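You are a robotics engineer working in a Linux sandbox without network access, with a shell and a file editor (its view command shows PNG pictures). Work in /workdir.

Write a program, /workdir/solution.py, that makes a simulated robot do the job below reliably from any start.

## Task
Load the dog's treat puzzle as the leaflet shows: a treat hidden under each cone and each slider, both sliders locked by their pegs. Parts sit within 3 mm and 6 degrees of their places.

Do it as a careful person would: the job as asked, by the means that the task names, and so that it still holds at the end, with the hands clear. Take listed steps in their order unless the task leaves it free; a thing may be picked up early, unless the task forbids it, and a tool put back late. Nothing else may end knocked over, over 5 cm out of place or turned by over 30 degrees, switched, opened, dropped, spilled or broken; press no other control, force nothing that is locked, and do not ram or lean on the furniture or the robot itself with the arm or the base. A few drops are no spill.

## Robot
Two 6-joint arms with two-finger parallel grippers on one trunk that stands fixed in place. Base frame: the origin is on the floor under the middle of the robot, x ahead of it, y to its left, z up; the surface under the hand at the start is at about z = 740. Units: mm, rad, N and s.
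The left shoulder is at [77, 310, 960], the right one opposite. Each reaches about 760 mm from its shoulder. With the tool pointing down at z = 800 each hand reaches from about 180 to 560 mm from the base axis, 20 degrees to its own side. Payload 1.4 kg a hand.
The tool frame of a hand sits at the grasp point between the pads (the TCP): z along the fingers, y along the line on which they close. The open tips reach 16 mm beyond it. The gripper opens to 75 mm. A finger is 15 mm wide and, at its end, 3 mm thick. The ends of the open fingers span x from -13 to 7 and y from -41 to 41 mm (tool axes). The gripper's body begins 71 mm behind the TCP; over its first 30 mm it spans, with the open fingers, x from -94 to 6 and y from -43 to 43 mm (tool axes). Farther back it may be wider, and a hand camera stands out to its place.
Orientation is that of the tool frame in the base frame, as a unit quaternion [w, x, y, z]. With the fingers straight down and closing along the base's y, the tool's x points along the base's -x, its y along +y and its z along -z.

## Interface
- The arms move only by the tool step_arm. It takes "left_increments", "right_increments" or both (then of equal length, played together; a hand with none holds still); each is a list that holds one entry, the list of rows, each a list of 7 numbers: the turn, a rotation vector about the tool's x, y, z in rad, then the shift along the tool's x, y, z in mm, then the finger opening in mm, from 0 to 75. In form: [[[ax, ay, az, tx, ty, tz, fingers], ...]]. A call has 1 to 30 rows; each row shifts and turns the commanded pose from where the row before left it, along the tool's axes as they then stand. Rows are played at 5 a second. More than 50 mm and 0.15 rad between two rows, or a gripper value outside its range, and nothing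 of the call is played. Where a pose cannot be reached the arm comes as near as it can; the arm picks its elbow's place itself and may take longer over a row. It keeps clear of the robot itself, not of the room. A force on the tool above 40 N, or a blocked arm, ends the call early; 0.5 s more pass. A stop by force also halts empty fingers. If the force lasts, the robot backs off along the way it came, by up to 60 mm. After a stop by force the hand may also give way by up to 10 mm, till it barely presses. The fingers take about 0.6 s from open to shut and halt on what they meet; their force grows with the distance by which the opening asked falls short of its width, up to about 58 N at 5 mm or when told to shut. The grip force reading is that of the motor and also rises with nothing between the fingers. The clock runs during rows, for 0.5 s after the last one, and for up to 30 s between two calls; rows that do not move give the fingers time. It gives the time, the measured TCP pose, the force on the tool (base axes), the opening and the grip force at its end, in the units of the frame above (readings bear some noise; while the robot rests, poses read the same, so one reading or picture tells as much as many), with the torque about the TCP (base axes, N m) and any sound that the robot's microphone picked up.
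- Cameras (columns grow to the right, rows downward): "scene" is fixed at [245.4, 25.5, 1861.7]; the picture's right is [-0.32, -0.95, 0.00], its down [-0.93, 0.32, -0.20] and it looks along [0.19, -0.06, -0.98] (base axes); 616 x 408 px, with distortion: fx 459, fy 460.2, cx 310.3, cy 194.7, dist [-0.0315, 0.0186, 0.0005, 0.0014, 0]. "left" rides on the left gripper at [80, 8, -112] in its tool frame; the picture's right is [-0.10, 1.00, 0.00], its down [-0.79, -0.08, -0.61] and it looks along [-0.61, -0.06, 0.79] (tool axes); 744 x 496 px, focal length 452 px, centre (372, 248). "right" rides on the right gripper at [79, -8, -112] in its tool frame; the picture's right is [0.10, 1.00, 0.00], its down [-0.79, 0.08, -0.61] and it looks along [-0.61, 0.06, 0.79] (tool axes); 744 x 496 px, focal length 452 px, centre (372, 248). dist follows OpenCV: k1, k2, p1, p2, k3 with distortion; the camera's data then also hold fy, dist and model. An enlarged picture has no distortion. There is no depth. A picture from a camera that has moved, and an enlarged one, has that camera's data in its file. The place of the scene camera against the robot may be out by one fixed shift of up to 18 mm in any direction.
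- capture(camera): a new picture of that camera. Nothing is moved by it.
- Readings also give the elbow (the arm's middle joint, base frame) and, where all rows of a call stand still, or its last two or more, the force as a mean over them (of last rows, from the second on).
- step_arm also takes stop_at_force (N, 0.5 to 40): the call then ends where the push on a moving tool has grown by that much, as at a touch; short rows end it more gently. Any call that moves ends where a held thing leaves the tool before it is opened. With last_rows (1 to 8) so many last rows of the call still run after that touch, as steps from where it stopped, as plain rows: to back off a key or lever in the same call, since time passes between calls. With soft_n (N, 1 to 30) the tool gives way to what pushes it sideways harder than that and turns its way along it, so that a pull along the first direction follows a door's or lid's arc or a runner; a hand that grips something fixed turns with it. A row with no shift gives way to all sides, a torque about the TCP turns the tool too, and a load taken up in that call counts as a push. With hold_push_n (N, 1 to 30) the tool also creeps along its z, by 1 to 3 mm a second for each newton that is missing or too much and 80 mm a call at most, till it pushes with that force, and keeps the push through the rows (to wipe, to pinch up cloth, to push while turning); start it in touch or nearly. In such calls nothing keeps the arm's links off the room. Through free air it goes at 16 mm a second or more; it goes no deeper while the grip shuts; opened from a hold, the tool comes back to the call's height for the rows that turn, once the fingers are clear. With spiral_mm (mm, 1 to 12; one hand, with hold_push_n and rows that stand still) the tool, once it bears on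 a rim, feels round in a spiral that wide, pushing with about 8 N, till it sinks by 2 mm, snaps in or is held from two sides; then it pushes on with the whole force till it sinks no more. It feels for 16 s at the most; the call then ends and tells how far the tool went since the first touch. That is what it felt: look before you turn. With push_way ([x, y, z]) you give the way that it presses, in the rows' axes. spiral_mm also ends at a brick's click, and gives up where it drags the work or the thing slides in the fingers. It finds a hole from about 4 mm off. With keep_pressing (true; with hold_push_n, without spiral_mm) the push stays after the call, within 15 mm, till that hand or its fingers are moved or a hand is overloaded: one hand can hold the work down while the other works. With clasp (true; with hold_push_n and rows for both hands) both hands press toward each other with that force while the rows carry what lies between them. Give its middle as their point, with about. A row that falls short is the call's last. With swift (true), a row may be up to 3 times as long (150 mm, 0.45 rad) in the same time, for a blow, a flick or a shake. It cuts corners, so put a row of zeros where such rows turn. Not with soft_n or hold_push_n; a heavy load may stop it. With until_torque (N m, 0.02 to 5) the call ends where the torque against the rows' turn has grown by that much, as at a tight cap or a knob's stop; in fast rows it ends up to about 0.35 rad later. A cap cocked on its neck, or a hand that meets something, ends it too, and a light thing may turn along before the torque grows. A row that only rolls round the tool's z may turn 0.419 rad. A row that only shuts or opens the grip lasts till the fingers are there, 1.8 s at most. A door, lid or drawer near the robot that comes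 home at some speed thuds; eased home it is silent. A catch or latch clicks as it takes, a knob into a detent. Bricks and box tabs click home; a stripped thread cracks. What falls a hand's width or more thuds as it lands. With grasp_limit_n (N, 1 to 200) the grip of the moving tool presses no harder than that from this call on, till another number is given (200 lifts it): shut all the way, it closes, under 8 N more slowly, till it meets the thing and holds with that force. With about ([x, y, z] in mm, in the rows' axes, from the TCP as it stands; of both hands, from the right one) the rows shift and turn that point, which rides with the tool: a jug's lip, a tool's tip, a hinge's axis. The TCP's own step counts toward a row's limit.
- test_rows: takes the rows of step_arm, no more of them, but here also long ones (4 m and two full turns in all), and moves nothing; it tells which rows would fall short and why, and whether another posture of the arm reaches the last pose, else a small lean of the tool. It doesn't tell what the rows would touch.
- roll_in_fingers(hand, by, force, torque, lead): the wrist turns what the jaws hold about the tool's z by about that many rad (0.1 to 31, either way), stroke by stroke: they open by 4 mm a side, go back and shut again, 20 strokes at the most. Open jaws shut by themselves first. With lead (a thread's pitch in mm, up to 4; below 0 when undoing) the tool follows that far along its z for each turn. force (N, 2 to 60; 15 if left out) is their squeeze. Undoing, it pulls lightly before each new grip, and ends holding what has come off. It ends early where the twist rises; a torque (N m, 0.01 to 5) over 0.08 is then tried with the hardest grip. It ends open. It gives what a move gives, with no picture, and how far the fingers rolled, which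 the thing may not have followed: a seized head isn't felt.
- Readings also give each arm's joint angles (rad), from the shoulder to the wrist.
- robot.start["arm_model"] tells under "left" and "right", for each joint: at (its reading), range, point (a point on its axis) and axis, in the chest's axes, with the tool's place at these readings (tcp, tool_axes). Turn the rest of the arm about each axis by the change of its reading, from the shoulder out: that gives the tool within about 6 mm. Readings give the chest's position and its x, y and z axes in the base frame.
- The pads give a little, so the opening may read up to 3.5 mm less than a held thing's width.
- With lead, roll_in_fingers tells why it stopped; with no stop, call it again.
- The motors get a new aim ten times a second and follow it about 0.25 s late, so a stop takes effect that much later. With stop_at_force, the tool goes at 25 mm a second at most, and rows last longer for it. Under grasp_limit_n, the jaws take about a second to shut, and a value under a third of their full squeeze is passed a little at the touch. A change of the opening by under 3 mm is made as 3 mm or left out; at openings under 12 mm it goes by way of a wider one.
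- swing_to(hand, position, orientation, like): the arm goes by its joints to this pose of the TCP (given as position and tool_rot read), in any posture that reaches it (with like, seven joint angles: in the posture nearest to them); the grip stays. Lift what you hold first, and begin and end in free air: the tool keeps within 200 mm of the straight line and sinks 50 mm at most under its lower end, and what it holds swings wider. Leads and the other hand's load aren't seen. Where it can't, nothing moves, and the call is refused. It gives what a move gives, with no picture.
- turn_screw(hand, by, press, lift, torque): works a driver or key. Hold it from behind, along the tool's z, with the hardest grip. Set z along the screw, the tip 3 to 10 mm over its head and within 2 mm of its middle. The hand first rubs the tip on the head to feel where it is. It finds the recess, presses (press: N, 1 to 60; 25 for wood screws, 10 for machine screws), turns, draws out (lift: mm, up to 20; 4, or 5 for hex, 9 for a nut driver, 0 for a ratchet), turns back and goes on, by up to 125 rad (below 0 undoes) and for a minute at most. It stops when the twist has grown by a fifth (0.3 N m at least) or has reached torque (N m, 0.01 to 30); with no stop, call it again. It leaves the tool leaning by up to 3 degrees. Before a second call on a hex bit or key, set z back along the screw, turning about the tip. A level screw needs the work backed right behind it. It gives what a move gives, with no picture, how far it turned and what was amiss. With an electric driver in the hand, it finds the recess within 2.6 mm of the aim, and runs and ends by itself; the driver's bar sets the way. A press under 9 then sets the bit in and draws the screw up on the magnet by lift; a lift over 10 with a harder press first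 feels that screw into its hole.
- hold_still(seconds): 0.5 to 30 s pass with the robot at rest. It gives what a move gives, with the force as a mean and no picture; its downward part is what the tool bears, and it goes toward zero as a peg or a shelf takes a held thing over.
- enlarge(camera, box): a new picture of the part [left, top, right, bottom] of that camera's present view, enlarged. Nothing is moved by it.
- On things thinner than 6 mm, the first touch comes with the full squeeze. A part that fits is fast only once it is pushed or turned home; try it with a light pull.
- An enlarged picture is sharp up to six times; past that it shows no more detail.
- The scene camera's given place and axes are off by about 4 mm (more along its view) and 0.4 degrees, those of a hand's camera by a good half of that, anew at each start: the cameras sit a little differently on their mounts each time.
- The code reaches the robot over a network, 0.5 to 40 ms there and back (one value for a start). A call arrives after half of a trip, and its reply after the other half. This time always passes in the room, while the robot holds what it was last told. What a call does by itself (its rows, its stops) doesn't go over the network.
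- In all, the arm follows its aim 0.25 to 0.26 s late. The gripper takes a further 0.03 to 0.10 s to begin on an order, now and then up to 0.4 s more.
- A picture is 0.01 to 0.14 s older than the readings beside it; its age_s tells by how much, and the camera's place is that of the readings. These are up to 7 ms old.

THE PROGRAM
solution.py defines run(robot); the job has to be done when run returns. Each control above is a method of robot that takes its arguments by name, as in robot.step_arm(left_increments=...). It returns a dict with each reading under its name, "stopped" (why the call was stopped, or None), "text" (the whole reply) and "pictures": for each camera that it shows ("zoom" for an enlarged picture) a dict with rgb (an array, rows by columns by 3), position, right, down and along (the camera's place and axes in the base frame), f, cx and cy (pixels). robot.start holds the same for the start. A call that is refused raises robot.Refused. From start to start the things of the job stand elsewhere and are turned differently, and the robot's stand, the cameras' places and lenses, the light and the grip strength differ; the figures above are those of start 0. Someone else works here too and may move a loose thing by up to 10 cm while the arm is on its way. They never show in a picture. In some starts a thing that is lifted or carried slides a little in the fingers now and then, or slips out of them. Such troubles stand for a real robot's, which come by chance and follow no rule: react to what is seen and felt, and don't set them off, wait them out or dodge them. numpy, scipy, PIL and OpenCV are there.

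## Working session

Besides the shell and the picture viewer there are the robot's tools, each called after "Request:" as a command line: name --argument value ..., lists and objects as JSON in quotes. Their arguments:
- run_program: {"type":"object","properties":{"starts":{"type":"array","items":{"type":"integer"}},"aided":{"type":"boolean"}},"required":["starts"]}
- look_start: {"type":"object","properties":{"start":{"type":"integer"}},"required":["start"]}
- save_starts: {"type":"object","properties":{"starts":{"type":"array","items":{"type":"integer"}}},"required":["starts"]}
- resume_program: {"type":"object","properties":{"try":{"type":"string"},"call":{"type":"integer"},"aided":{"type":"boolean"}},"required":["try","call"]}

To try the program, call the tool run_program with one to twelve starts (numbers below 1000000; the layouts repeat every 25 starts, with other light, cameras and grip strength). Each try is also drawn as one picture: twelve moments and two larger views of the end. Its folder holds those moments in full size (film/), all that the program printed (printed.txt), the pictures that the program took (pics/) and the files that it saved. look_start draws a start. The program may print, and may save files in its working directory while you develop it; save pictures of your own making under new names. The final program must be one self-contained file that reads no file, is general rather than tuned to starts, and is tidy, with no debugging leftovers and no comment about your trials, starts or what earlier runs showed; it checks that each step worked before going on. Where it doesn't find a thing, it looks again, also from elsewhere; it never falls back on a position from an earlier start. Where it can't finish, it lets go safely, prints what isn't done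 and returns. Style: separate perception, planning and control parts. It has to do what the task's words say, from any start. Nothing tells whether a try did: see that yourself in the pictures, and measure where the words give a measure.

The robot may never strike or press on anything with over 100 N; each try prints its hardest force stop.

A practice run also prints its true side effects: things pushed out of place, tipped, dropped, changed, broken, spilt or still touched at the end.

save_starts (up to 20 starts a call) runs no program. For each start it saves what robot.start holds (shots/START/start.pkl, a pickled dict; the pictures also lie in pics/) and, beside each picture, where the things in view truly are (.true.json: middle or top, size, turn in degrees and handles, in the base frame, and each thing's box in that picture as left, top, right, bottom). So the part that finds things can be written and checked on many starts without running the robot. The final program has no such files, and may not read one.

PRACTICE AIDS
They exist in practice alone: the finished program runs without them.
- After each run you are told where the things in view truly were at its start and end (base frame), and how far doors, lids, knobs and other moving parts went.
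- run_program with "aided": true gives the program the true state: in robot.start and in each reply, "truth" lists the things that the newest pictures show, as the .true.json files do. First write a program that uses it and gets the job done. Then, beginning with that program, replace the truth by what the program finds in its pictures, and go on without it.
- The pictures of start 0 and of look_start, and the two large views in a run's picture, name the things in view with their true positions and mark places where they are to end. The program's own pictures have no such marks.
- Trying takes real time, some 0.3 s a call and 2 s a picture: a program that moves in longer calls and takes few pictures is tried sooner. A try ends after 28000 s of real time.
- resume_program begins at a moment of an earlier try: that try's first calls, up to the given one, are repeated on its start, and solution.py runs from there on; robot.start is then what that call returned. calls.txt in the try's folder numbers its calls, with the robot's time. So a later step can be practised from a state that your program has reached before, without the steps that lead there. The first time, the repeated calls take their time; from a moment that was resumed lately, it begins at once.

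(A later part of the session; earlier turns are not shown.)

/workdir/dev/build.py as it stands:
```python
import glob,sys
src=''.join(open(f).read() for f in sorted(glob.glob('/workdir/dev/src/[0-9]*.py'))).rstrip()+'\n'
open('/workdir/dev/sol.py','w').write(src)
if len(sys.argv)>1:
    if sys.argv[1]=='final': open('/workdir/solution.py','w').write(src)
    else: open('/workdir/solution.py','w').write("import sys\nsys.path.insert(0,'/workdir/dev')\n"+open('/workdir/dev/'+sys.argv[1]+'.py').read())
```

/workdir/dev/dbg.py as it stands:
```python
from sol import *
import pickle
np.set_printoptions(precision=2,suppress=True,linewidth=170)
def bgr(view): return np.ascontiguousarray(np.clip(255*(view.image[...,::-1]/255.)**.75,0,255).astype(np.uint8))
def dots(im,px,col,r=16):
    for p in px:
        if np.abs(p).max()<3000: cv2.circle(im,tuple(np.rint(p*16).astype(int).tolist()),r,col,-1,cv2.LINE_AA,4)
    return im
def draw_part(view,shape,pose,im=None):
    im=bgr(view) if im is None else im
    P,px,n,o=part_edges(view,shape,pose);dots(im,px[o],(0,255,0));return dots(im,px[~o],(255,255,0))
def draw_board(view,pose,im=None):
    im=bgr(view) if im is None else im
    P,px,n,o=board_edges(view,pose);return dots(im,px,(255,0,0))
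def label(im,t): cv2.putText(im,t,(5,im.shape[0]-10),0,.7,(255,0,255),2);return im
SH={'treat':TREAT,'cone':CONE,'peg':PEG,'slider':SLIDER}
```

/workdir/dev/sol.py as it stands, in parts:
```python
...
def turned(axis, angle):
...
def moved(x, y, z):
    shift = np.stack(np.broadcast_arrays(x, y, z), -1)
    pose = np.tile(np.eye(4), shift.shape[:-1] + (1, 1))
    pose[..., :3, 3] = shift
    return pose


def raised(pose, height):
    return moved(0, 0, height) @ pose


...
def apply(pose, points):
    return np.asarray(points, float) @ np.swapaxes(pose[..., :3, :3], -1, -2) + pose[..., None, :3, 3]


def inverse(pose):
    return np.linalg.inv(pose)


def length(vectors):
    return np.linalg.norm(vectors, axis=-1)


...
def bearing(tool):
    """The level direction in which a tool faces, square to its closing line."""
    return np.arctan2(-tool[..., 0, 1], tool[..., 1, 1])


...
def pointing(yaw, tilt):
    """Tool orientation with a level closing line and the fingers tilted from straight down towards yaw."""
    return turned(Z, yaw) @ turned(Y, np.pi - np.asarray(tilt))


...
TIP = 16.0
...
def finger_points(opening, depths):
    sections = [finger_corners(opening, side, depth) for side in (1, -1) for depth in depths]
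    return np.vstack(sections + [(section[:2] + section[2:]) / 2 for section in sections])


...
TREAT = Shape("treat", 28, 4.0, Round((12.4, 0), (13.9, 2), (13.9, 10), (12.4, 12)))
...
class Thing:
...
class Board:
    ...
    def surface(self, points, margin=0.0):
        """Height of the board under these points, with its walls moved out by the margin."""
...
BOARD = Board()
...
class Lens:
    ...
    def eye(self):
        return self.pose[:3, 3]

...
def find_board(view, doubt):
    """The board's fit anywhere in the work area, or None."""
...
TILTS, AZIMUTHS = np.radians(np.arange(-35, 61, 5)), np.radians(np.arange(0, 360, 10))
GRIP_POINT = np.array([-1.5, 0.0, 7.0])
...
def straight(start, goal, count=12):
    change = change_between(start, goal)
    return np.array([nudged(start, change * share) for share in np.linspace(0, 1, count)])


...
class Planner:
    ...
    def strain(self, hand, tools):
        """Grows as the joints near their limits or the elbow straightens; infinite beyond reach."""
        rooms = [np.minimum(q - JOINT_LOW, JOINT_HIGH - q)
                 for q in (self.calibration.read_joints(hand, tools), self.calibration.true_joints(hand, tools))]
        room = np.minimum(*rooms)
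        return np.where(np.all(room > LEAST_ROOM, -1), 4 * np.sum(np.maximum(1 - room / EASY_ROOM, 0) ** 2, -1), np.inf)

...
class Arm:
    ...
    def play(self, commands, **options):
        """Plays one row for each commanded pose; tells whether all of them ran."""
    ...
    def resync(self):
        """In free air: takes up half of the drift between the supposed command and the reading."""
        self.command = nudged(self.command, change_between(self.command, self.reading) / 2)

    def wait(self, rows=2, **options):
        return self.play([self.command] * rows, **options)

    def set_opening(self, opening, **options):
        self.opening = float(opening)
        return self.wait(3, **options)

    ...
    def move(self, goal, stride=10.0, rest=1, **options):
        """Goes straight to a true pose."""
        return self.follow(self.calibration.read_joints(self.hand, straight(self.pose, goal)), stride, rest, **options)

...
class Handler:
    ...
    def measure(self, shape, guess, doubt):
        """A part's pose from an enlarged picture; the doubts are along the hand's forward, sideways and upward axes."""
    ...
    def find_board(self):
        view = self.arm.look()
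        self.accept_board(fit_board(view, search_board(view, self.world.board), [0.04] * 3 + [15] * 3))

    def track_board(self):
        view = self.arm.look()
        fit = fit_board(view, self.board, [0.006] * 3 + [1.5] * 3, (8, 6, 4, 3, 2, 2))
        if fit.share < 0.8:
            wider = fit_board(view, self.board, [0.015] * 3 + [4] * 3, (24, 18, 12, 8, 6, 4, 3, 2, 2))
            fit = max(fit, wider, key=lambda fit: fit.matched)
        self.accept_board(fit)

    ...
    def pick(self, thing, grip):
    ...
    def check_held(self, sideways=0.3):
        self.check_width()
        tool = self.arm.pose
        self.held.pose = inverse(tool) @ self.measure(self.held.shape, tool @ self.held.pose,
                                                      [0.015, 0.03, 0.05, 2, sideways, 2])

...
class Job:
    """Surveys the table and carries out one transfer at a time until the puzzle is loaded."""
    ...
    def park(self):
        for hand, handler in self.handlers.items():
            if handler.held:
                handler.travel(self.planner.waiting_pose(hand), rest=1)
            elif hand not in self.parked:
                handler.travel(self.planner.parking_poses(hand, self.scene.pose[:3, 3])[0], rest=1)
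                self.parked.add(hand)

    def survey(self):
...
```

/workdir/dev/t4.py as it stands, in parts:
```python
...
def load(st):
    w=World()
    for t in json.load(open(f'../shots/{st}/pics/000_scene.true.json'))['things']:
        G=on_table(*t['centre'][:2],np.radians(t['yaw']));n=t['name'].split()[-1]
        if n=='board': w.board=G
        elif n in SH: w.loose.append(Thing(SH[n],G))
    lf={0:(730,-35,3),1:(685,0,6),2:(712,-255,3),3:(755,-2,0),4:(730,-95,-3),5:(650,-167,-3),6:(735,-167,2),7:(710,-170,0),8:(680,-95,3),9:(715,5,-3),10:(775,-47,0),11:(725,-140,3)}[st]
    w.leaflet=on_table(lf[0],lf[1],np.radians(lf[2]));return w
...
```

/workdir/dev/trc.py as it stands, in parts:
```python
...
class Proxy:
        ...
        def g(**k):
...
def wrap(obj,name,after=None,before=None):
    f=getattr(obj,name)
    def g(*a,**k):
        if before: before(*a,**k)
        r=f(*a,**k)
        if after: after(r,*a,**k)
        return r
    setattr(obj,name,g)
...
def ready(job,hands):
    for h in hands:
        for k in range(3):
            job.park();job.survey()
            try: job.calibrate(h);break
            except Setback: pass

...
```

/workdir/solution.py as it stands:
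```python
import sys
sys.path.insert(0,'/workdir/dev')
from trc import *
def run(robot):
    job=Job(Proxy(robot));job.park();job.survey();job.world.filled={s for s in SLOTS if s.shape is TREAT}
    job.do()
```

```bash
cd /workdir/runs; ls */out.npy; python3 - <<'E'
import numpy as np,glob
np.set_printoptions(precision=1,suppress=True,linewidth=170,threshold=100000)
for f in sorted(glob.glob('*/out.npy')):
    a=np.load(f);print(f,a.shape)
    if len(a)>60: print('dx tip op lim w0 g0 hx hy hz lean dx dy dz');print(a[::1,[0,1,2,3,5,9,10,11,12]][:96])
E
cat 011_start0/printed.txt 012_start0/printed.txt | head -60
```

```text
013_start0/out.npy
014_start0/out.npy
013_start0/out.npy (70, 13)
dx tip op lim w0 g0 hx hy hz lean dx dy dz
[[  0.    1.5  33.    1.    4.8   0.3  -5.6   2.1 -13.2]
 [  0.    1.5  37.    1.    3.1   0.4  -0.4  -0.1 -11.8]
 [  0.    1.5  60.    1.    1.8   0.6  -1.9   0.6 -12.7]
 [  0.    1.5  31.    1.    2.6   0.2  -0.5   0.4 -12.6]
 [  0.    1.5  33.    3.    3.9   0.2  -0.   -0.  -13. ]
 [  0.    1.5  37.    3.    5.3   0.3  -0.4   0.3 -12.1]
 [  0.    1.5  60.    3.    2.9   0.3  -4.7   2.  -11.4]
 [  0.    1.5  31.    3.    7.    0.3   1.5  -0.8 -12.9]
 [  0.    4.   33.    1.    3.5   0.1  -4.6  -1.4 -10.2]
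 [  0.    4.   37.    1.    3.9   0.2  -0.2  -0.1 -11. ]
 [  0.    4.   60.    1.   20.    0.   -0.   -0.2 -10.7]
 [  0.    4.   31.    1.    6.1   0.1  -0.4  -0.1 -11.3]
 [  0.    4.   33.    3.    6.7   0.1  -0.2   0.2  -9. ]
 [  0.    4.   37.    3.    6.4   0.6   0.6  -0.1 -10.4]
 [  0.    4.   60.    3.    3.8   0.1   1.1   2.1 -11.5]
 [  0.    4.   31.    3.    4.6   0.5  -0.5  -0.9  -9.1]
 [  0.    7.   33.    1.    2.7   0.4   0.7   0.   -7.5]
 [  0.    7.   37.    1.    3.8   0.4  -0.3  -0.1  -7.4]
 [  0.    7.   60.    1.    1.7   0.1   0.1   0.6  -7.2]
 [  0.    7.   31.    1.    7.9   0.2  -0.6  -0.2  -6.9]
 [  0.    7.   33.    3.    6.8   0.4  -0.2  -0.   -6.9]
 [  0.    7.   37.    3.    7.7   0.4   0.3   0.2  -6.1]
 [  0.    7.   60.    3.    5.9   0.6  -3.2  -2.4  -5.6]
 [  0.    7.   31.    3.    3.7   0.7   0.6  -0.6  -7.4]
 [ 15.    1.5  33.    1.    6.3   0.2   0.2  -0.5 -13.3]
 [ 15.    1.5  37.    1.    0.7   0.2  -0.4  -0.4 -12.7]
 [ 15.    1.5  60.    1.    6.1   0.2   0.2  -0.8 -12.7]
 [ 15.    1.5  31.    1.    3.    0.5  -2.4  -1.1 -12.7]
 [ 15.    1.5  33.    3.    6.6   0.3   0.1   1.  -13.4]
 [ 15.    1.5  37.    3.    4.1   0.4  -1.5  -0.5 -13.7]
 [ 15.    1.5  60.    3.    7.4   0.2  -5.4   0.  -13.4]
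 [ 15.    1.5  31.    3.    2.4   0.6   0.4   0.1 -12.7]
 [ 15.    4.   33.    1.    2.9   0.2   0.3  -0.   -9.7]
 [ 15.    4.   37.    1.    6.2   0.5   2.    0.6  -9.8]
 [ 15.    4.   60.    1.    3.    0.6  -2.2  -3.8  -9.2]
 [ 15.    4.   31.    1.    3.7   1.3  -4.3  -0.7 -10. ]
 [ 15.    4.   33.    3.    7.3   0.   -6.    1.9 -10. ]
 [ 15.    4.   37.    3.    4.    0.6  -1.5   0.   -9.1]
 [ 15.    4.   60.    3.    7.2   0.3   1.2  -0.1  -9.1]
 [ 15.    4.   31.    3.    7.1   0.1   1.2  -1.   -9.5]
 [ 15.    7.   33.    1.    1.5   0.5   0.2  -1.3  -7.7]
 [ 15.    7.   37.    1.    3.3   0.4   0.4   0.3  -7.3]
 [ 15.    7.   60.    1.    1.8   0.6   0.1  -0.4  -6.6]
 [ 15.    7.   31.    1.    5.9   0.1  -0.7   0.6  -6.7]
 [ 15.    7.   33.    3.    3.3   0.3  -1.2  -2.1  -7.3]
 [ 15.    7.   37.    3.    7.1   0.2  -0.4  -0.1  -6.8]
 [ 15.    7.   60.    3.    6.9   0.   -0.7   0.1  -6.6]
 [ 15.    7.   31.    3.    4.    0.2  -3.1  -2.1  -7.6]
 [ 30.    1.5  37.    1.    6.    0.2   0.7   0.3 -14.5]
 [ 30.    1.5  31.    1.    7.2   0.3  -0.4  -0.1 -14.2]
 [ 30.    1.5  33.    3.    2.9   0.2  -0.   -0.1 -13.5]
 [ 30.    1.5  37.    3.    7.4   0.2   0.1   0.8 -11.8]
 [ 30.    1.5  60.    3.    4.1   0.1  -0.8   0.3 -13.7]
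 [ 30.    1.5  31.    3.    2.4   0.3  -3.9  -1.1 -12.7]
 [ 30.    4.   33.    1.    3.5   0.4  -1.8   0.7  -9.4]
 [ 30.    4.   37.    1.    2.3   0.4  -1.8  -0.3 -10.2]
 [ 30.    4.   60.    1.    3.    0.1   0.3  -0.9 -11.3]
 [ 30.    4.   31.    1.    2.4   0.3   0.1  -2.4 -11.2]
 [ 30.    4.   33.    3.    3.5   0.5  -1.5  -0.2 -10.6]
 [ 30.    4.   37.    3.    7.    0.3  -1.5  -0.3 -11. ]
 [ 30.    4.   60.    3.    5.4   0.3  -0.8  -0.8 -10.9]
 [ 30.    4.   31.    3.    5.9   0.1   0.1  -0.1 -11. ]
 [ 30.    7.   33.    1.    3.5   0.2  -3.2   0.5  -8.7]
 [ 30.    7.   37.    1.    1.2   0.4  -0.7  -1.1  -7.5]
 [ 30.    7.   60.    1.    1.4   0.6   0.7  -1.   -8.1]
 [ 30.    7.   31.    1.    2.8   0.2  -0.2   0.8  -6.5]
 [ 30.    7.   33.    3.    2.1   0.6  -3.2   0.8  -5.9]
 [ 30.    7.   37.    3.    6.3   0.2  -0.3   0.3  -7.7]
 [ 30.    7.   60.    3.    6.5   0.4  -2.2  -0.3  -7.2]
 [ 30.    7.   31.    3.    6.3   0.1  -0.3  -0.1  -8.9]]
014_start0/out.npy (96, 13)
dx tip op lim w0 g0 hx hy hz lean dx dy dz
[[ -4.    4.   35.    3.    4.8   0.2  -0.5   0.2 -10.1]
 [ -4.    4.   38.    3.    3.    0.6   0.3  -2.1  -9.6]
 [ -4.    4.   42.    3.    4.3   0.3   0.4   0.1 -11.7]
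 [ -4.    4.   50.    3.    4.7   0.2  -1.6   0.6 -10.1]
 [ -4.    4.   35.    4.    5.7   0.1  -0.6  -0.4  -9.8]
 [ -4.    4.   38.    4.    2.7   0.2  -0.7  -0.2  -9.9]
 [ -4.    4.   42.    4.    4.3   0.3  -0.5   0.1  -9.4]
 [ -4.    4.   50.    4.    5.    0.2  -1.6   0.3 -10.7]
 [ -4.    4.   35.    5.    7.9   0.2  -2.1   1.6  -9.3]
 [ -4.    4.   38.    5.    3.4   0.2  -0.6  -2.  -11.3]
 [ -4.    4.   42.    5.    6.9   0.    0.4   0.9 -10.2]
 [ -4.    4.   50.    5.    8.    0.1  -4.9  -0.7  -9.1]
 [ -4.    7.   35.    3.    6.2   0.3  -0.5   0.4  -6. ]
 [ -4.    7.   38.    3.    3.6   0.1  -3.   -3.   -8. ]
 [ -4.    7.   42.    3.    2.2   0.1   0.4   0.3  -7.7]
 [ -4.    7.   50.    3.    3.4   0.2   0.8   0.9  -7.8]
 [ -4.    7.   35.    4.    6.8   0.3  -0.4   0.8  -6.3]
 [ -4.    7.   38.    4.    2.8   0.4  -1.1   1.4  -5.8]
 [ -4.    7.   42.    4.    7.1   0.6  -4.8   0.1  -9.3]
 [ -4.    7.   50.    4.    4.    0.6   0.6  -1.   -7.3]
 [ -4.    7.   35.    5.    4.7   0.4  -0.2   0.4  -8.8]
 [ -4.    7.   38.    5.    7.5   0.5  -3.1   2.5  -7. ]
 [ -4.    7.   42.    5.    3.2   0.1  -3.8  -3.9  -7.7]
 [ -4.    7.   50.    5.    7.    0.3   0.4   0.2  -8.5]
 [  0.    4.   35.    3.    7.    0.2   1.   -0.3 -10.5]
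 [  0.    4.   38.    3.    3.4   0.5  -1.5   0.2  -8.8]
 [  0.    4.   42.    3.    4.3   0.4  -1.2  -0.4  -9.7]
 [  0.    4.   50.    3.    2.2   0.1   0.4   1.5  -9.7]
 [  0.    4.   35.    4.    7.6   0.4   0.1   0.4 -11. ]
 [  0.    4.   38.    4.    3.3   0.2  -0.6  -0.1 -10.1]
 [  0.    4.   42.    4.    4.3   0.4  -1.6  -0.1  -8.9]
 [  0.    4.   50.    4.    7.8   0.2  -1.   -0.4 -10.4]
 [  0.    4.   35.    5.    6.5   0.4  -0.3  -0.1 -10.3]
 [  0.    4.   38.    5.    3.5   0.2  -0.5  -0.7 -10.9]
 [  0.    4.   42.    5.    6.8   0.3  -5.2   0.4 -10.3]
 [  0.    4.   50.    5.    8.4   0.3   0.7  -0.4 -10.4]
 [  0.    7.   35.    3.    7.9   0.8  -0.5   0.1  -6.4]
 [  0.    7.   38.    3.    4.2   0.6  -1.5   2.9  -6.9]
 [  0.    7.   42.    3.    7.9   0.3  -0.1  -0.1  -7.3]
 [  0.    7.   50.    3.    4.2   0.4  -0.5  -1.8  -7. ]
 [  0.    7.   35.    4.    6.5   1.3  -0.2  -0.1  -6.4]
 [  0.    7.   38.    4.    8.1   0.3  -0.5  -0.3  -8. ]
 [  0.    7.   42.    4.    8.8   0.5  -3.6   0.1  -7.3]
 [  0.    7.   50.    4.    4.4   0.4  -1.3  -0.4  -6.6]
 [  0.    7.   35.    5.    4.9   0.2  -0.2  -0.2  -7.1]
 [  0.    7.   38.    5.    6.3   0.5  -0.   -0.4  -6.9]
 [  0.    7.   42.    5.    8.8   0.   -0.8  -0.2  -6.6]
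 [  0.    7.   50.    5.    3.8   0.6  -1.5   0.2  -6.6]
 [  3.5   4.   35.    3.    4.8   0.4  -3.    4.   -8.8]
 [  3.5   4.   38.    3.    2.1   0.3  -0.9  -0.1 -10.8]
 [  3.5   4.   42.    3.    4.    0.3  -3.3   1.9 -10.2]
 [  3.5   4.   50.    3.    2.1   0.4  -0.2   0.1 -10.9]
 [  3.5   4.   35.    4.    7.9   0.3  -1.    0.9 -10.6]
 [  3.5   4.   38.    4.    3.5   0.1   0.3  -0.2  -9.7]
 [  3.5   4.   42.    4.    6.2   0.1  -0.5   0.4 -10.3]
 [  3.5   4.   50.    4.    8.2   0.2  -5.7   0.4 -10.9]
 [  3.5   4.   35.    5.    6.5   0.3  -1.7  -0.6  -8.9]
 [  3.5   4.   38.    5.    3.5   0.3  -0.7   1.8  -9.1]
 [  3.5   4.   42.    5.    7.5   0.2  -1.2  -5.1 -10.1]
 [  3.5   4.   50.    5.    7.7   0.2  -1.    0.2  -9.1]
 [  3.5   7.   35.    3.    5.5   0.8  -1.5  -0.2  -6.2]
 [  3.5   7.   38.    3.    7.3   0.8  -2.6   1.2  -6.9]
 [  3.5   7.   42.    3.    4.    0.2  -0.3  -0.1  -7. ]
 [  3.5   7.   50.    3.    1.9   0.1  -0.9   0.9  -6.2]
 [  3.5   7.   35.    4.    8.6   0.1  -0.9  -0.5  -6.9]
 [  3.5   7.   38.    4.    4.    0.3  -0.8   0.8  -7.4]
 [  3.5   7.   42.    4.    6.6   0.2  -0.6   0.   -6.1]
 [  3.5   7.   50.    4.    7.9   1.   -0.5   0.   -6.6]
 [  3.5   7.   35.    5.    8.4   0.2  -2.9   0.7  -5.5]
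 [  3.5   7.   38.    5.    4.    0.2  -0.9  -0.8  -6.7]
 [  3.5   7.   42.    5.    7.4   0.3  -0.6   0.2  -6.6]
 [  3.5   7.   50.    5.    3.3   0.2  -2.5  -1.4  -7.5]
 [ -2.    4.   35.    3.    4.5   0.3  -0.2  -0.2 -10. ]
 [ -2.    4.   38.    3.    2.3   0.   -2.    1.   -8.7]
 [ -2.    4.   42.    3.    3.9   0.3  -4.4  -0.   -8.5]
 [ -2.    4.   50.    3.    2.    0.3  -0.2  -1.1  -9.2]
 [ -2.    4.   35.    4.    8.3   0.3  -0.1   0.1  -9.3]
 [ -2.    4.   38.    4.    7.4   0.4  -0.1   0.1  -9.4]
 [ -2.    4.   42.    4.    3.1   0.6  -3.8   1.4 -10.1]
 [ -2.    4.   50.    4.    6.9   0.7  -2.5   0.6  -9.4]
 [ -2.    4.   35.    5.    3.1   0.2  -2.1   0.3  -9. ]
 [ -2.    4.   38.    5.    6.9   0.3   0.1  -0.3  -8.7]
 [ -2.    4.   42.    5.    5.7   0.2  -0.1   0.1 -10.1]
 [ -2.    4.   50.    5.    2.8   0.3   0.5   0.   -9.5]
 [ -2.    7.   35.    3.    7.2   0.2   1.1   1.2  -8. ]
 [ -2.    7.   38.    3.    6.8   0.5   0.1  -0.2  -6.6]
 [ -2.    7.   42.    3.    2.7   0.1   0.8  -0.7  -6.5]
 [ -2.    7.   50.    3.    7.3   0.9  -4.3   3.2  -6.1]
 [ -2.    7.   35.    4.    3.8   0.9  -0.5   0.5  -6. ]
 [ -2.    7.   38.    4.    6.    0.8   0.5   0.2  -5.7]
 [ -2.    7.   42.    4.    7.7   0.6  -3.1   0.5  -7.1]
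 [ -2.    7.   50.    4.    7.9   0.3  -0.2  -0.3  -8.1]
 [ -2.    7.   35.    5.    6.9   0.7  -0.3   1.   -6.2]
 [ -2.    7.   38.    5.    3.3   0.4  -0.6  -0.3  -6.3]
 [ -2.    7.   42.    5.    7.1   0.3  -3.9   2.7  -8.1]
 [ -2.    7.   50.    5.    5.6   0.6  -0.8  -0.5  -7. ]]
the treat is not where it should be
the board is not where it should be
33 26.6 32.5 [ -0.2  -0.  -11.1]
30 25.9 29.7 [ -1.4   0.4 -10. ]
soft33 26.6 32.5 [ -4.7   0.6 -10. ]
soft30 26.2 30.4 [ 3.4 -0.8 -9.7]
45 25.9 44.8 [-3.1  2.4 -9.5]
ramp 25.9 31.8 [-0.2 -1.  -9.1]
33 26.6 32.5 [-5.   2.9 -9.4]
30 26.2 30.4 [-0.9 -0.2 -8.7]
soft33 26.2 33.2 [-0.9 -0.4 -9.2]
soft30 26.2 30.1 [  2.6  -0.2 -10.7]
45 25.9 45.1 [ -0.5  -0.1 -10.5]
ramp 25.9 31.8 [ 1.6 -1.4 -9.9]
33 26.6 32.5 [ 1.5 -1.3 -9.9]
30 26.6 30.4 [ -2.3  -1.3 -10.2]
soft33 26.2 33.2 [  0.3   0.4 -10.2]
soft30 26.2 30.1 [  0.   -0.3 -11.6]
45 25.9 44.8 [  0.2   0.1 -10.3]
ramp 25.9 31.8 [-1.3  0.2 -9.5]
33 25.9 32.9 [  0.2   0.1 -11.4]
30 26.6 29.4 [ -0.4   0.1 -11.4]
soft33 26.2 33.2 [-1.  -0.5 -9.5]
soft30 26.2 30.1 [ -0.4  -0.2 -11.4]
45 26.6 45.5 [ 0.1 -0.2 -9.9]
ramp 25.9 31.8 [-0.6 -1.5 -9.3]
```

```bash
cd /workdir/dev; cat > e7.py <<'E'
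from trc import *
class Done(Exception): pass
def exp(_,H,slot):
    a=H.arm
    a.set_opening(0,grasp_limit_n=20)
    yaw=bearing(a.pose);F=turned(Z,yaw)[:3,:3]
    def see(g):
        H.track_board();p=H.measure(TREAT,H.board@moved(*g[:2],8.3),[.01,.01,.01,2,2,.3]);return (inverse(H.board)@p)[:3,3]
    p=see(slot.home[:3,3]);rng=np.random.default_rng(0);home=slot.home[:3,3];tl=.2
    def tool(q,z): return moved(*apply(H.board,[(q[0],q[1],20.3+z)])[0])@pointing(yaw,tl)@moved(-5.5,0,-TIP)
    a.move(tool(p,5),stride=5,rest=2);a.resync();p=see(p)
    for rep in range(2):
     for press,L in ((1,4),(1,8),(2.5,4),(2.5,8),(2.5,12)):
        for d in ((1,0),(-1,0),(0,1),(0,-1)):
          try:
            R=F.T@H.board[:3,:3];d=np.r_[d,0]
            q=p-R.T@d*3;p0=p
            a.move(tool(q,-press),stride=1.5,rest=1);l0=(a.reading-a.command)[2,3];r0=a.reading
            cm=a.command;c1=moved(*F@d*L)@cm;a.play(list(straight(cm,c1,L+1)[1:]));r1=a.reading
            a.play(list(straight(c1,raised(c1,7),10)[1:]));a.resync();p=see(p)
            print(press,L,d[:2],'lag',l0.round(1),'tip',(F.T@(r1-r0)[:3,3]).round(1),'moved',(R@(p-p0))[:2].round(1),'off',(R@(p-home))[:2].round(1))
          except Setback as e: print(press,L,e)
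    a.move(raised(a.pose,60));raise Done
wrap(Handler,'place',exp)
def run(robot):
    try: sol.run(Proxy(robot))
    except Done: pass
E
python3 build.py e7
```

```text
(no output)
```

Request:
run_program --starts '[0]' --aided true

```text
start 0: the program ran to its end; ended at 375 s after 274 calls; force stops 0; side effects: none; picture: runs/022_start0/film.png
truly, at the start (base frame, mm): puzzle board middle [509.0, -101.0, 756.0], turned -173.0 degrees; round dog treat middle [400.0, 80.0, 746.0], turned 7.0 degrees; round dog treat middle [316.0, 102.0, 746.0], turned 156.0 degrees; round dog treat middle [504.0, 226.0, 746.0], turned 102.0 degrees; round dog treat middle [436.0, -370.0, 746.0], turned 73.0 degrees; round dog treat middle [370.0, -400.0, 746.0], turned 121.0 degrees; puzzle cone middle [495.0, 86.0, 764.0], turned 66.0 degrees; puzzle cone middle [522.0, 163.0, 764.0], turned -75.0 degrees; puzzle cone middle [530.0, -473.0, 764.0], turned 51.0 degrees; puzzle slider middle [630.0, 67.0, 756.0], turned -99.0 degrees; locking peg middle [594.0, 189.0, 765.0], turned -15.0 degrees; puzzle slider middle [694.0, -287.0, 756.0], turned -8.0 degrees; locking peg middle [569.0, -272.0, 765.0], turned -97.0 degrees
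truly, at the end (base frame, mm): puzzle board middle [508.0, -101.0, 756.0], turned -173.0 degrees; round dog treat middle [400.0, 80.0, 746.0], turned 7.0 degrees; round dog treat middle [467.0, -156.0, 754.0], turned -127.0 degrees; round dog treat middle [504.0, 226.0, 746.0], turned 102.0 degrees; round dog treat middle [436.0, -370.0, 746.0], turned 73.0 degrees; puzzle cone middle [495.0, 86.0, 764.0], turned 66.0 degrees; puzzle cone middle [522.0, 163.0, 764.0], turned -75.0 degrees; puzzle cone middle [530.0, -473.0, 764.0], turned 51.0 degrees; puzzle slider middle [630.0, 67.0, 756.0], turned -99.0 degrees; locking peg middle [594.0, 189.0, 765.0], turned -15.0 degrees; puzzle slider middle [694.0, -287.0, 756.0], turned -8.0 degrees; locking peg middle [569.0, -272.0, 765.0], turned -97.0 degrees; puzzle leaflet middle [824.0, -30.0, 873.0], turned -86.0 degrees
 moved [ 0.2 -0.2] off [ 1.3 -0.4]
1 8 [ 0 -1] lag 4.4 tip [-1.9 -4.8 -2.3] moved [-0.3  0.1] off [ 1.  -0.3]
2.5 4 [1 0] lag 3.3 tip [ 2.2  0.9 -0.3] moved [0.3 0.6] off [1.3 0.3]
2.5 4 [-1  0] lag 6.1 tip [-2.  -0.3 -2.2] moved [ 0.3 -0.7] off [ 1.6 -0.4]
2.5 4 [0 1] lag 4.1 tip [-0.3  0.3 -0.8] moved [0.1 0.2] off [ 1.7 -0.2]
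2.5 4 [ 0 -1] lag 4.7 tip [-0.8 -0.8 -0.7] moved [-0.4  0.1] off [ 1.3 -0.1]
2.5 8 [1 0] lag 3.3 tip [ 1.7  0.6 -0.2] moved [ 0.2 -0.1] off [ 1.5 -0.2]
2.5 8 [-1  0] lag 6.0 tip [-3.3 -1.7 -2.4] moved [0.6 0.2] off [ 2.1 -0. ]
2.5 8 [0 1] lag 5.6 tip [-0.5  0.9 -1.4] moved [-0.5 -0.1] off [ 1.7 -0.2]
2.5 8 [ 0 -1] lag 5.3 tip [-0.5 -2.4 -1.4] moved [-0.1  0.1] off [ 1.6 -0.1]
2.5 12 [1 0] lag 4.1 tip [1.8 0.6 0.2] moved [-0.1 -0.1] off [ 1.4 -0.2]
2.5 12 [-1  0] lag 6.8 tip [-5.  -0.5 -3.4] moved [0.6 0.2] off [ 2.1 -0. ]
2.5 12 [0 1] lag 5.5 tip [-0.6  2.  -1.8] moved [-0.4 -0.1] off [ 1.7 -0.1]
2.5 12 [ 0 -1] lag 5.3 tip [-1.2 -5.3 -1.6] moved [-0.8 -0.1] off [ 0.9 -0.2]
1 4 [1 0] lag 2.7 tip [ 0.9  0.5 -0.2] moved [0.5 0. ] off [ 1.4 -0.1]
1 4 [-1  0] lag 6.0 tip [-2.5  0.6 -1.7] moved [-0.3  0. ] off [ 1.  -0.1]
1 4 [0 1] lag 4.6 tip [ 0.3  0.5 -1.5] moved [ 0.  -0.2] off [ 1.  -0.3]
1 4 [ 0 -1] lag 4.5 tip [-1.1 -1.  -1.1] moved [0.  0.1] off [ 1.1 -0.2]
1 8 [1 0] lag 3.8 tip [ 3.3  0.8 -0.1] moved [0.5 0.1] off [ 1.5 -0.1]
1 8 [-1  0] lag 5.7 tip [-3.9 -0.9 -3.2] moved [-0. -0.] off [ 1.5 -0.2]
1 8 [0 1] lag 3.7 tip [ 0.1  1.  -1.2] moved [-0.4  0. ] off [ 1.1 -0.1]
1 8 [ 0 -1] lag 3.4 tip [-0.6 -2.6 -0.6] moved [0.3 0.1] off [ 1.4 -0. ]
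2.5 4 [1 0] lag 3.3 tip [1.6 0.2 0.5] moved [-0.  -0.1] off [ 1.4 -0.2]
2.5 4 [-1  0] lag 6.6 tip [-2.2 -1.1 -2.3] moved [ 0.1 -0. ] off [ 1.5 -0.2]
2.5 4 [0 1] lag 4.4 tip [-0.6  0.7 -1.2] moved [ 0.7 -0.1] off [ 2.2 -0.3]
2.5 4 [ 0 -1] lag 5.3 tip [-0.9 -1.  -0.5] moved [-0.4  0. ] off [ 1.8 -0.2]
2.5 8 [1 0] lag 3.8 tip [1.9 0.9 0.4] moved [-0.7  0. ] off [ 1.2 -0.2]
2.5 8 [-1  0] lag 6.8 tip [-3.9 -0.3 -3.2] moved [-0.2 -0. ] off [ 1.  -0.2]
2.5 8 [0 1] lag 4.5 tip [-0.6  0.7 -0.6] moved [0.6 0. ] off [ 1.6 -0.2]
2.5 8 [ 0 -1] lag 5.0 tip [-0.7 -2.6 -0.9] moved [-0.2 -0. ] off [ 1.5 -0.2]
2.5 12 [1 0] lag 3.2 tip [2.6 0.8 0.4] moved [-0.1 -0. ] off [ 1.4 -0.2]
2.5 12 [-1  0] lag 6.1 tip [-5.  -1.6 -3.1] moved [ 0.1 -0. ] off [ 1.5 -0.2]
2.5 12 [0 1] lag 3.6 tip [-0.8  1.7 -0.7] moved [-0.2  0. ] off [ 1.3 -0.2]
2.5 12 [ 0 -1] lag 5.1 tip [-1.4 -6.4 -1.6] moved [-0.5 -0.1] off [ 0.8 -0.3]
```

```bash
cd /workdir/runs; cat 022_start0/printed.txt | cut -c1-140; grep TRANSFER 022_start0/log.txt
```

```text
1 4 [1 0] lag 2.3 tip [ 2.3  1.  -0.2] moved [ 0.2 -0. ] off [ 1.6 -0.2]
1 4 [-1  0] lag 3.7 tip [-2.7 -0.1 -1.8] moved [0. 0.] off [ 1.6 -0.2]
1 4 [0 1] lag 2.8 tip [ 0.6  0.5 -0.3] moved [-0. -0.] off [ 1.6 -0.2]
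1 4 [ 0 -1] lag 2.9 tip [-1.6 -1.1 -0.1] moved [-0.1  0. ] off [ 1.5 -0.1]
1 8 [1 0] lag 2.8 tip [2.8 1.2 0.1] moved [-0.2 -0.1] off [ 1.3 -0.2]
1 8 [-1  0] lag 6.6 tip [-5.1 -0.1 -4.5] moved [-0.2  0.1] off [ 1.1 -0.1]
1 8 [0 1] lag 2.9 tip [ 0.2  1.5 -0.6] moved [ 0.2 -0.2] off [ 1.3 -0.4]
1 8 [ 0 -1] lag 4.4 tip [-1.9 -4.8 -2.3] moved [-0.3  0.1] off [ 1.  -0.3]
2.5 4 [1 0] lag 3.3 tip [ 2.2  0.9 -0.3] moved [0.3 0.6] off [1.3 0.3]
2.5 4 [-1  0] lag 6.1 tip [-2.  -0.3 -2.2] moved [ 0.3 -0.7] off [ 1.6 -0.4]
2.5 4 [0 1] lag 4.1 tip [-0.3  0.3 -0.8] moved [0.1 0.2] off [ 1.7 -0.2]
2.5 4 [ 0 -1] lag 4.7 tip [-0.8 -0.8 -0.7] moved [-0.4  0.1] off [ 1.3 -0.1]
2.5 8 [1 0] lag 3.3 tip [ 1.7  0.6 -0.2] moved [ 0.2 -0.1] off [ 1.5 -0.2]
2.5 8 [-1  0] lag 6.0 tip [-3.3 -1.7 -2.4] moved [0.6 0.2] off [ 2.1 -0. ]
2.5 8 [0 1] lag 5.6 tip [-0.5  0.9 -1.4] moved [-0.5 -0.1] off [ 1.7 -0.2]
2.5 8 [ 0 -1] lag 5.3 tip [-0.5 -2.4 -1.4] moved [-0.1  0.1] off [ 1.6 -0.1]
2.5 12 [1 0] lag 4.1 tip [1.8 0.6 0.2] moved [-0.1 -0.1] off [ 1.4 -0.2]
2.5 12 [-1  0] lag 6.8 tip [-5.  -0.5 -3.4] moved [0.6 0.2] off [ 2.1 -0. ]
2.5 12 [0 1] lag 5.5 tip [-0.6  2.  -1.8] moved [-0.4 -0.1] off [ 1.7 -0.1]
2.5 12 [ 0 -1] lag 5.3 tip [-1.2 -5.3 -1.6] moved [-0.8 -0.1] off [ 0.9 -0.2]
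1 4 [1 0] lag 2.7 tip [ 0.9  0.5 -0.2] moved [0.5 0. ] off [ 1.4 -0.1]
1 4 [-1  0] lag 6.0 tip [-2.5  0.6 -1.7] moved [-0.3  0. ] off [ 1.  -0.1]
1 4 [0 1] lag 4.6 tip [ 0.3  0.5 -1.5] moved [ 0.  -0.2] off [ 1.  -0.3]
1 4 [ 0 -1] lag 4.5 tip [-1.1 -1.  -1.1] moved [0.  0.1] off [ 1.1 -0.2]
1 8 [1 0] lag 3.8 tip [ 3.3  0.8 -0.1] moved [0.5 0.1] off [ 1.5 -0.1]
1 8 [-1  0] lag 5.7 tip [-3.9 -0.9 -3.2] moved [-0. -0.] off [ 1.5 -0.2]
1 8 [0 1] lag 3.7 tip [ 0.1  1.  -1.2] moved [-0.4  0. ] off [ 1.1 -0.1]
1 8 [ 0 -1] lag 3.4 tip [-0.6 -2.6 -0.6] moved [0.3 0.1] off [ 1.4 -0. ]
2.5 4 [1 0] lag 3.3 tip [1.6 0.2 0.5] moved [-0.  -0.1] off [ 1.4 -0.2]
2.5 4 [-1  0] lag 6.6 tip [-2.2 -1.1 -2.3] moved [ 0.1 -0. ] off [ 1.5 -0.2]
2.5 4 [0 1] lag 4.4 tip [-0.6  0.7 -1.2] moved [ 0.7 -0.1] off [ 2.2 -0.3]
2.5 4 [ 0 -1] lag 5.3 tip [-0.9 -1.  -0.5] moved [-0.4  0. ] off [ 1.8 -0.2]
2.5 8 [1 0] lag 3.8 tip [1.9 0.9 0.4] moved [-0.7  0. ] off [ 1.2 -0.2]
2.5 8 [-1  0] lag 6.8 tip [-3.9 -0.3 -3.2] moved [-0.2 -0. ] off [ 1.  -0.2]
2.5 8 [0 1] lag 4.5 tip [-0.6  0.7 -0.6] moved [0.6 0. ] off [ 1.6 -0.2]
2.5 8 [ 0 -1] lag 5.0 tip [-0.7 -2.6 -0.9] moved [-0.2 -0. ] off [ 1.5 -0.2]
2.5 12 [1 0] lag 3.2 tip [2.6 0.8 0.4] moved [-0.1 -0. ] off [ 1.4 -0.2]
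2.5 12 [-1  0] lag 6.1 tip [-5.  -1.6 -3.1] moved [ 0.1 -0. ] off [ 1.5 -0.2]
2.5 12 [0 1] lag 3.6 tip [-0.8  1.7 -0.7] moved [-0.2  0. ] off [ 1.3 -0.2]
2.5 12 [ 0 -1] lag 5.1 tip [-1.4 -6.4 -1.6] moved [-0.5 -0.1] off [ 0.8 -0.3]
[34] TRANSFER ('right', 'treat', array([315.25, 114.94, 740.  ]), 'tilt', 10, 'treat under slider 2', np.float64(0.72))
```

```bash
cd /workdir/dev; cat > e7.py <<'E'
from trc import *
class Done(Exception): pass
def exp(_,H,slot):
    a=H.arm
    a.set_opening(0,grasp_limit_n=20)
    home=slot.home[:3,3]
    def see(g):
        H.track_board();p=H.measure(TREAT,H.board@moved(*g[:2],8.3),[.01,.01,.01,2,2,.3]);return (inverse(H.board)@p)[:3,3]
    p=see(home)
    print('bearing on board',np.degrees(bearing(inverse(H.board)@a.pose)))
    best=[]
    for tl in (.3,.4):
      for az in AZIMUTHS:
        G=pointing(az,tl)@moved(-5.5,0,-TIP);pts=apply(moved(home[0],home[1],20.3)@G,finger_points(0,(0,2,4,6,8,10,12,15,19,25)))
        m=max([m for m in range(0,14) if (BOARD.surface(pts,m)<pts[:,2]+.1).all()] or [-1])
        s=H.planner.strain(H.hand,(H.board@moved(home[0],home[1],20.3)@G)[None])[0]
        best.append((s-.1*m,m,tl,az))
    _,m,tl,az=min(best);print('margin',m,tl,np.degrees(az));G=pointing(az,tl)@moved(-5.5,0,-TIP);R=turned(Z,az)[:3,:3].T
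    def tool(q,z): return H.board@moved(q[0],q[1],20.3+z)@G
    a.move(raised(a.pose,20));a.move(tool(p,35),rest=2);a.move(tool(p,5),stride=5,rest=2);a.resync();H.find_board();p=see(p)
    F=H.board[:3,:3]@R.T
    for rep in range(2):
     for press,L in ((1,3),(1,6),(2.5,3),(2.5,6)):
        for d in ((1,0),(-1,0),(0,1),(0,-1)):
          try:
            d=np.r_[d,0]
            q=p-R.T@d*1;p0=p
            a.move(tool(q,-press),stride=1.5,rest=1);l0=(a.reading-a.command)[2,3];r0=a.reading
            cm=a.command;c1=moved(*F@d*L)@cm;a.play(list(straight(cm,c1,L+1)[1:]));r1=a.reading
            a.play(list(straight(c1,raised(c1,7),10)[1:]));a.resync();p=see(p)
            print(press,L,d[:2],'lag',l0.round(1),'tip',(F.T@(r1-r0)[:3,3]).round(1),'moved',(R@(p-p0))[:2].round(1),'off',(R@(p-home))[:2].round(1))
          except Setback as e: print(press,L,e)
    a.move(raised(a.pose,60));raise Done
wrap(Handler,'place',exp)
def run(robot):
    try: sol.run(Proxy(robot))
    except Done: pass
E
python3 build.py e7
```

```text
(no output)
```

Request:
run_program --starts '[0]' --aided true

```text
start 0: the program ran to its end; ended at 299 s after 242 calls; force stops 0; side effects: none; picture: runs/023_start0/film.png
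truly, at the start (base frame, mm): puzzle board middle [509.0, -101.0, 756.0], turned -173.0 degrees; round dog treat middle [400.0, 80.0, 746.0], turned 7.0 degrees; round dog treat middle [316.0, 102.0, 746.0], turned 156.0 degrees; round dog treat middle [504.0, 226.0, 746.0], turned 102.0 degrees; round dog treat middle [436.0, -370.0, 746.0], turned 73.0 degrees; round dog treat middle [370.0, -400.0, 746.0], turned 121.0 degrees; puzzle cone middle [495.0, 86.0, 764.0], turned 66.0 degrees; puzzle cone middle [522.0, 163.0, 764.0], turned -75.0 degrees; puzzle cone middle [530.0, -473.0, 764.0], turned 51.0 degrees; puzzle slider middle [630.0, 67.0, 756.0], turned -99.0 degrees; locking peg middle [594.0, 189.0, 765.0], turned -15.0 degrees; puzzle slider middle [694.0, -287.0, 756.0], turned -8.0 degrees; locking peg middle [569.0, -272.0, 765.0], turned -97.0 degrees
truly, at the end (base frame, mm): puzzle board middle [509.0, -101.0, 756.0], turned -173.0 degrees; round dog treat middle [400.0, 80.0, 746.0], turned 7.0 degrees; round dog treat middle [316.0, 102.0, 746.0], turned 156.0 degrees; round dog treat middle [504.0, 226.0, 746.0], turned 102.0 degrees; round dog treat middle [469.0, -159.0, 754.0], turned 160.0 degrees; puzzle cone middle [495.0, 86.0, 764.0], turned 66.0 degrees; puzzle cone middle [522.0, 163.0, 764.0], turned -75.0 degrees; puzzle cone middle [530.0, -473.0, 764.0], turned 51.0 degrees; puzzle slider middle [630.0, 67.0, 756.0], turned -99.0 degrees; locking peg middle [594.0, 189.0, 765.0], turned -15.0 degrees; puzzle slider middle [694.0, -287.0, 756.0], turned -8.0 degrees; locking peg middle [569.0, -272.0, 765.0], turned -97.0 degrees; puzzle leaflet middle [824.0, -30.0, 873.0], turned -86.0 degrees
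bearing on board -99.79618605858164
margin 13 0.3 180.0
1 3 [1 0] lag 1.5 tip [ 0.3  0.1 -0. ] moved [0.1 0. ] off [ 0.3 -2.2]
1 3 [-1  0] lag 1.9 tip [-0.2  0.1 -0.2] moved [-0.  0.] off [ 0.3 -2.2]
1 3 [0 1] lag 2.1 tip [-0.5  1.6 -0.3] moved [0.1 0.1] off [ 0.4 -2.1]
1 3 [ 0 -1] lag 1.7 tip [ 0.  -1.2  0.1] moved [-0. -0.] off [ 0.3 -2.1]
1 6 [1 0] lag 1.8 tip [ 4.  -0.7 -0. ] moved [0.2 0. ] off [ 0.5 -2.1]
1 6 [-1  0] lag 1.4 tip [-0.7  0.2  0.2] moved [-0.4 -0.1] off [ 0.1 -2.2]
1 6 [0 1] lag 1.6 tip [-0.5  2.5 -0.3] moved [-0.1  0.1] off [ 0.  -2.1]
1 6 [ 0 -1] lag 1.4 tip [ 0.7 -2.4 -0.2] moved [ 0.2 -0.2] off [ 0.2 -2.3]
2.5 3 [1 0] lag 2.7 tip [ 0.5  0.  -0.3] moved [-0. -0.] off [ 0.2 -2.3]
2.5 3 [-1  0] lag 2.5 tip [-0.1  0.1 -0.1] moved [ 0.1 -0. ] off [ 0.4 -2.3]
2.5 3 [0 1] lag 2.5 tip [-0.2  1.5  0.3] moved [0.1 0.1] off [ 0.4 -2.2]
2.5 3 [ 0 -1] lag 2.7 tip [ 0.  -1.3 -0.1] moved [0.1 0. ] off [ 0.5 -2.2]
2.5 6 [1 0] lag 2.6 tip [ 1.1 -0.2  0.1] moved [0.  0.1] off [ 0.5 -2.1]
2.5 6 [-1  0] lag 2.6 tip [-0.5  0.8  0.6] moved [ 0.  -0.1] off [ 0.6 -2.2]
2.5 6 [0 1] lag 3.1 tip [-0.5  3.2 -0.5] moved [0.1 0.1] off [ 0.7 -2.1]
2.5 6 [ 0 -1] lag 3.1 tip [ 0.5 -2.5 -0.2] moved [ 0.3 -0.1] off [ 1.  -2.2]
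1 3 [1 0] lag 1.7 tip [ 1.6  0.5 -0.2] moved [-0.2  0.1] off [ 0.8 -2.1]
1 3 [-1  0] lag 2.3 tip [-1.3 -0.6 -0.1] moved [-0.2 -0.1] off [ 0.6 -2.2]
1 3 [0 1] lag 2.1 tip [-0.3  1.8  0. ] moved [0. 0.] off [ 0.6 -2.2]
1 3 [ 0 -1] lag 2.1 tip [ 0.3 -1.9 -0.4] moved [ 0. -0.] off [ 0.6 -2.2]
1 6 [1 0] lag 2.1 tip [ 3.3  0.2 -0. ] moved [0.7 0.1] off [ 1.3 -2.1]
1 6 [-1  0] lag 1.7 tip [-1.9  0.3  0.4] moved [-0.5 -0. ] off [ 0.7 -2.1]
1 6 [0 1] lag 1.6 tip [-0.1  2.4 -0.2] moved [0.1 0.2] off [ 0.8 -1.9]
1 6 [ 0 -1] lag 2.7 tip [ 1.  -3.7 -1.2] moved [-0. -0.] off [ 0.8 -1.9]
2.5 3 [1 0] lag 2.6 tip [ 0.8 -0.4  0.3] moved [ 0.2 -0. ] off [ 1.  -1.9]
2.5 3 [-1  0] lag 2.6 tip [-0.2 -0.1  0. ] moved [-0.1 -0.1] off [ 0.9 -2. ]
2.5 3 [0 1] lag 2.9 tip [ 0.   1.6 -0.1] moved [-0.1  0.2] off [ 0.8 -1.8]
2.5 3 [ 0 -1] lag 2.8 tip [ 0.3 -0.9 -0.1] moved [ 0. -0.] off [ 0.8 -1.9]
2.5 6 [1 0] lag 3.1 tip [ 0.7  0.6 -0.3] moved [0.2 0. ] off [ 1.  -1.8]
2.5 6 [-1  0] lag 2.8 tip [-0.8  0.6 -0.2] moved [-0.2 -0.1] off [ 0.8 -1.9]
2.5 6 [0 1] lag 2.9 tip [-0.4  3.3 -0.2] moved [0.1 0.1] off [ 0.9 -1.8]
2.5 6 [ 0 -1] lag 2.8 tip [-0.1 -1.4 -0. ] moved [ 0.1 -0.1] off [ 1.  -1.9]
```

```bash
cd /workdir/dev; cat > e8.py <<'E'
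from trc import *
def run(robot):
    robot=Proxy(robot);job=Job(robot)
    ready(job,['right']);job.park();job.survey()
    H=job.handlers['right'];a=H.arm;out=[]
    th=min((t for t in job.world.loose if t.shape is TREAT),key=lambda t:length(t.pose[:2,3]-(440,-350)))
    def G(tl,az,tip=4):
        tl=np.radians(tl);return moved(0,0,tip+9*np.cos(tl)+(7 if tl>0 else -5)*np.sin(tl))@pointing(np.radians(az),tl)@moved(*-GRIP_POINT)
    H.pick(th,G(15,0));spot=moved(0,90,0)@th.pose
    a.move(raised(spot,20)@inverse(H.held.pose),rest=1);a.move(raised(spot,1)@inverse(H.held.pose),stride=5,rest=3);a.set_opening(45)
    def see(g,d=(3,3,1)):
        p=H.measure(TREAT,g,[.01,.01,.05,*d]);p[:3,:3]=np.eye(3);return p
    pose=see(spot,(3,3,2))
    for name,tl,az,pitch,drop,tip in (('yaw-60',15,-60,0,10,4),('yaw+50',15,50,0,10,4),('drop0',15,0,0,0.3,4),('drop3',15,0,0,3.3,4),('p+30',0,0,30,0.3,6),('p-30',30,0,-30,0.3,6),('p+12',5,0,12,4,6)):
        grip=G(tl,az,tip);res=[]
        a.move(raised(a.pose,15));a.move(raised(pose@grip,10),rest=3);a.resync();pose=see(pose,(3,3,2))
        for k in range(14):
          try:
            if pitch: a.move(raised(pose@grip,6),rest=2);pose=see(pose,(2,2,2))
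            a.move(pose@grip,stride=5,rest=2);a.set_opening(0,grasp_limit_n=3);H.held=Thing(TREAT,inverse(a.pose)@pose);H.held.pose[1,3]=0
            base=pose.copy();T=moved(0,0,6)@turned(Z,np.radians(az))@turned(Y,-np.radians(pitch))@turned(Z,-np.radians(az))@moved(0,0,-6)
            T=raised(T,drop-apply(T,TREAT.corners)[:,2].min())
            if pitch or drop<1: a.move(raised(base@T,5)@inverse(H.held.pose),stride=4,rest=0)
            a.move(base@T@inverse(H.held.pose),stride=3,rest=2);H.check_held()
            p0=a.pose@H.held.pose;c0=apply(p0,[(0,0,6)])[0];low=apply(p0,TREAT.corners)[:,2].min()
            a.set_opening(33);a.opening=45.;a.wait(1);H.held=None
            pose=see(moved(c0[0],c0[1],base[2,3]));d=turned(Z,-np.radians(az))[:3,:3]@(pose[:3,3]-c0)
            res.append(f'{d[0]:.1f},{d[1]:.1f}({low-pose[2,3]:.0f})');a.resync()
          except Setback as e: res.append('lost');a.set_opening(45);H.held=None;pose=see(base,(5,5,1))
        print(name,*res)
E
python3 build.py e8
```

```text
(no output)
```

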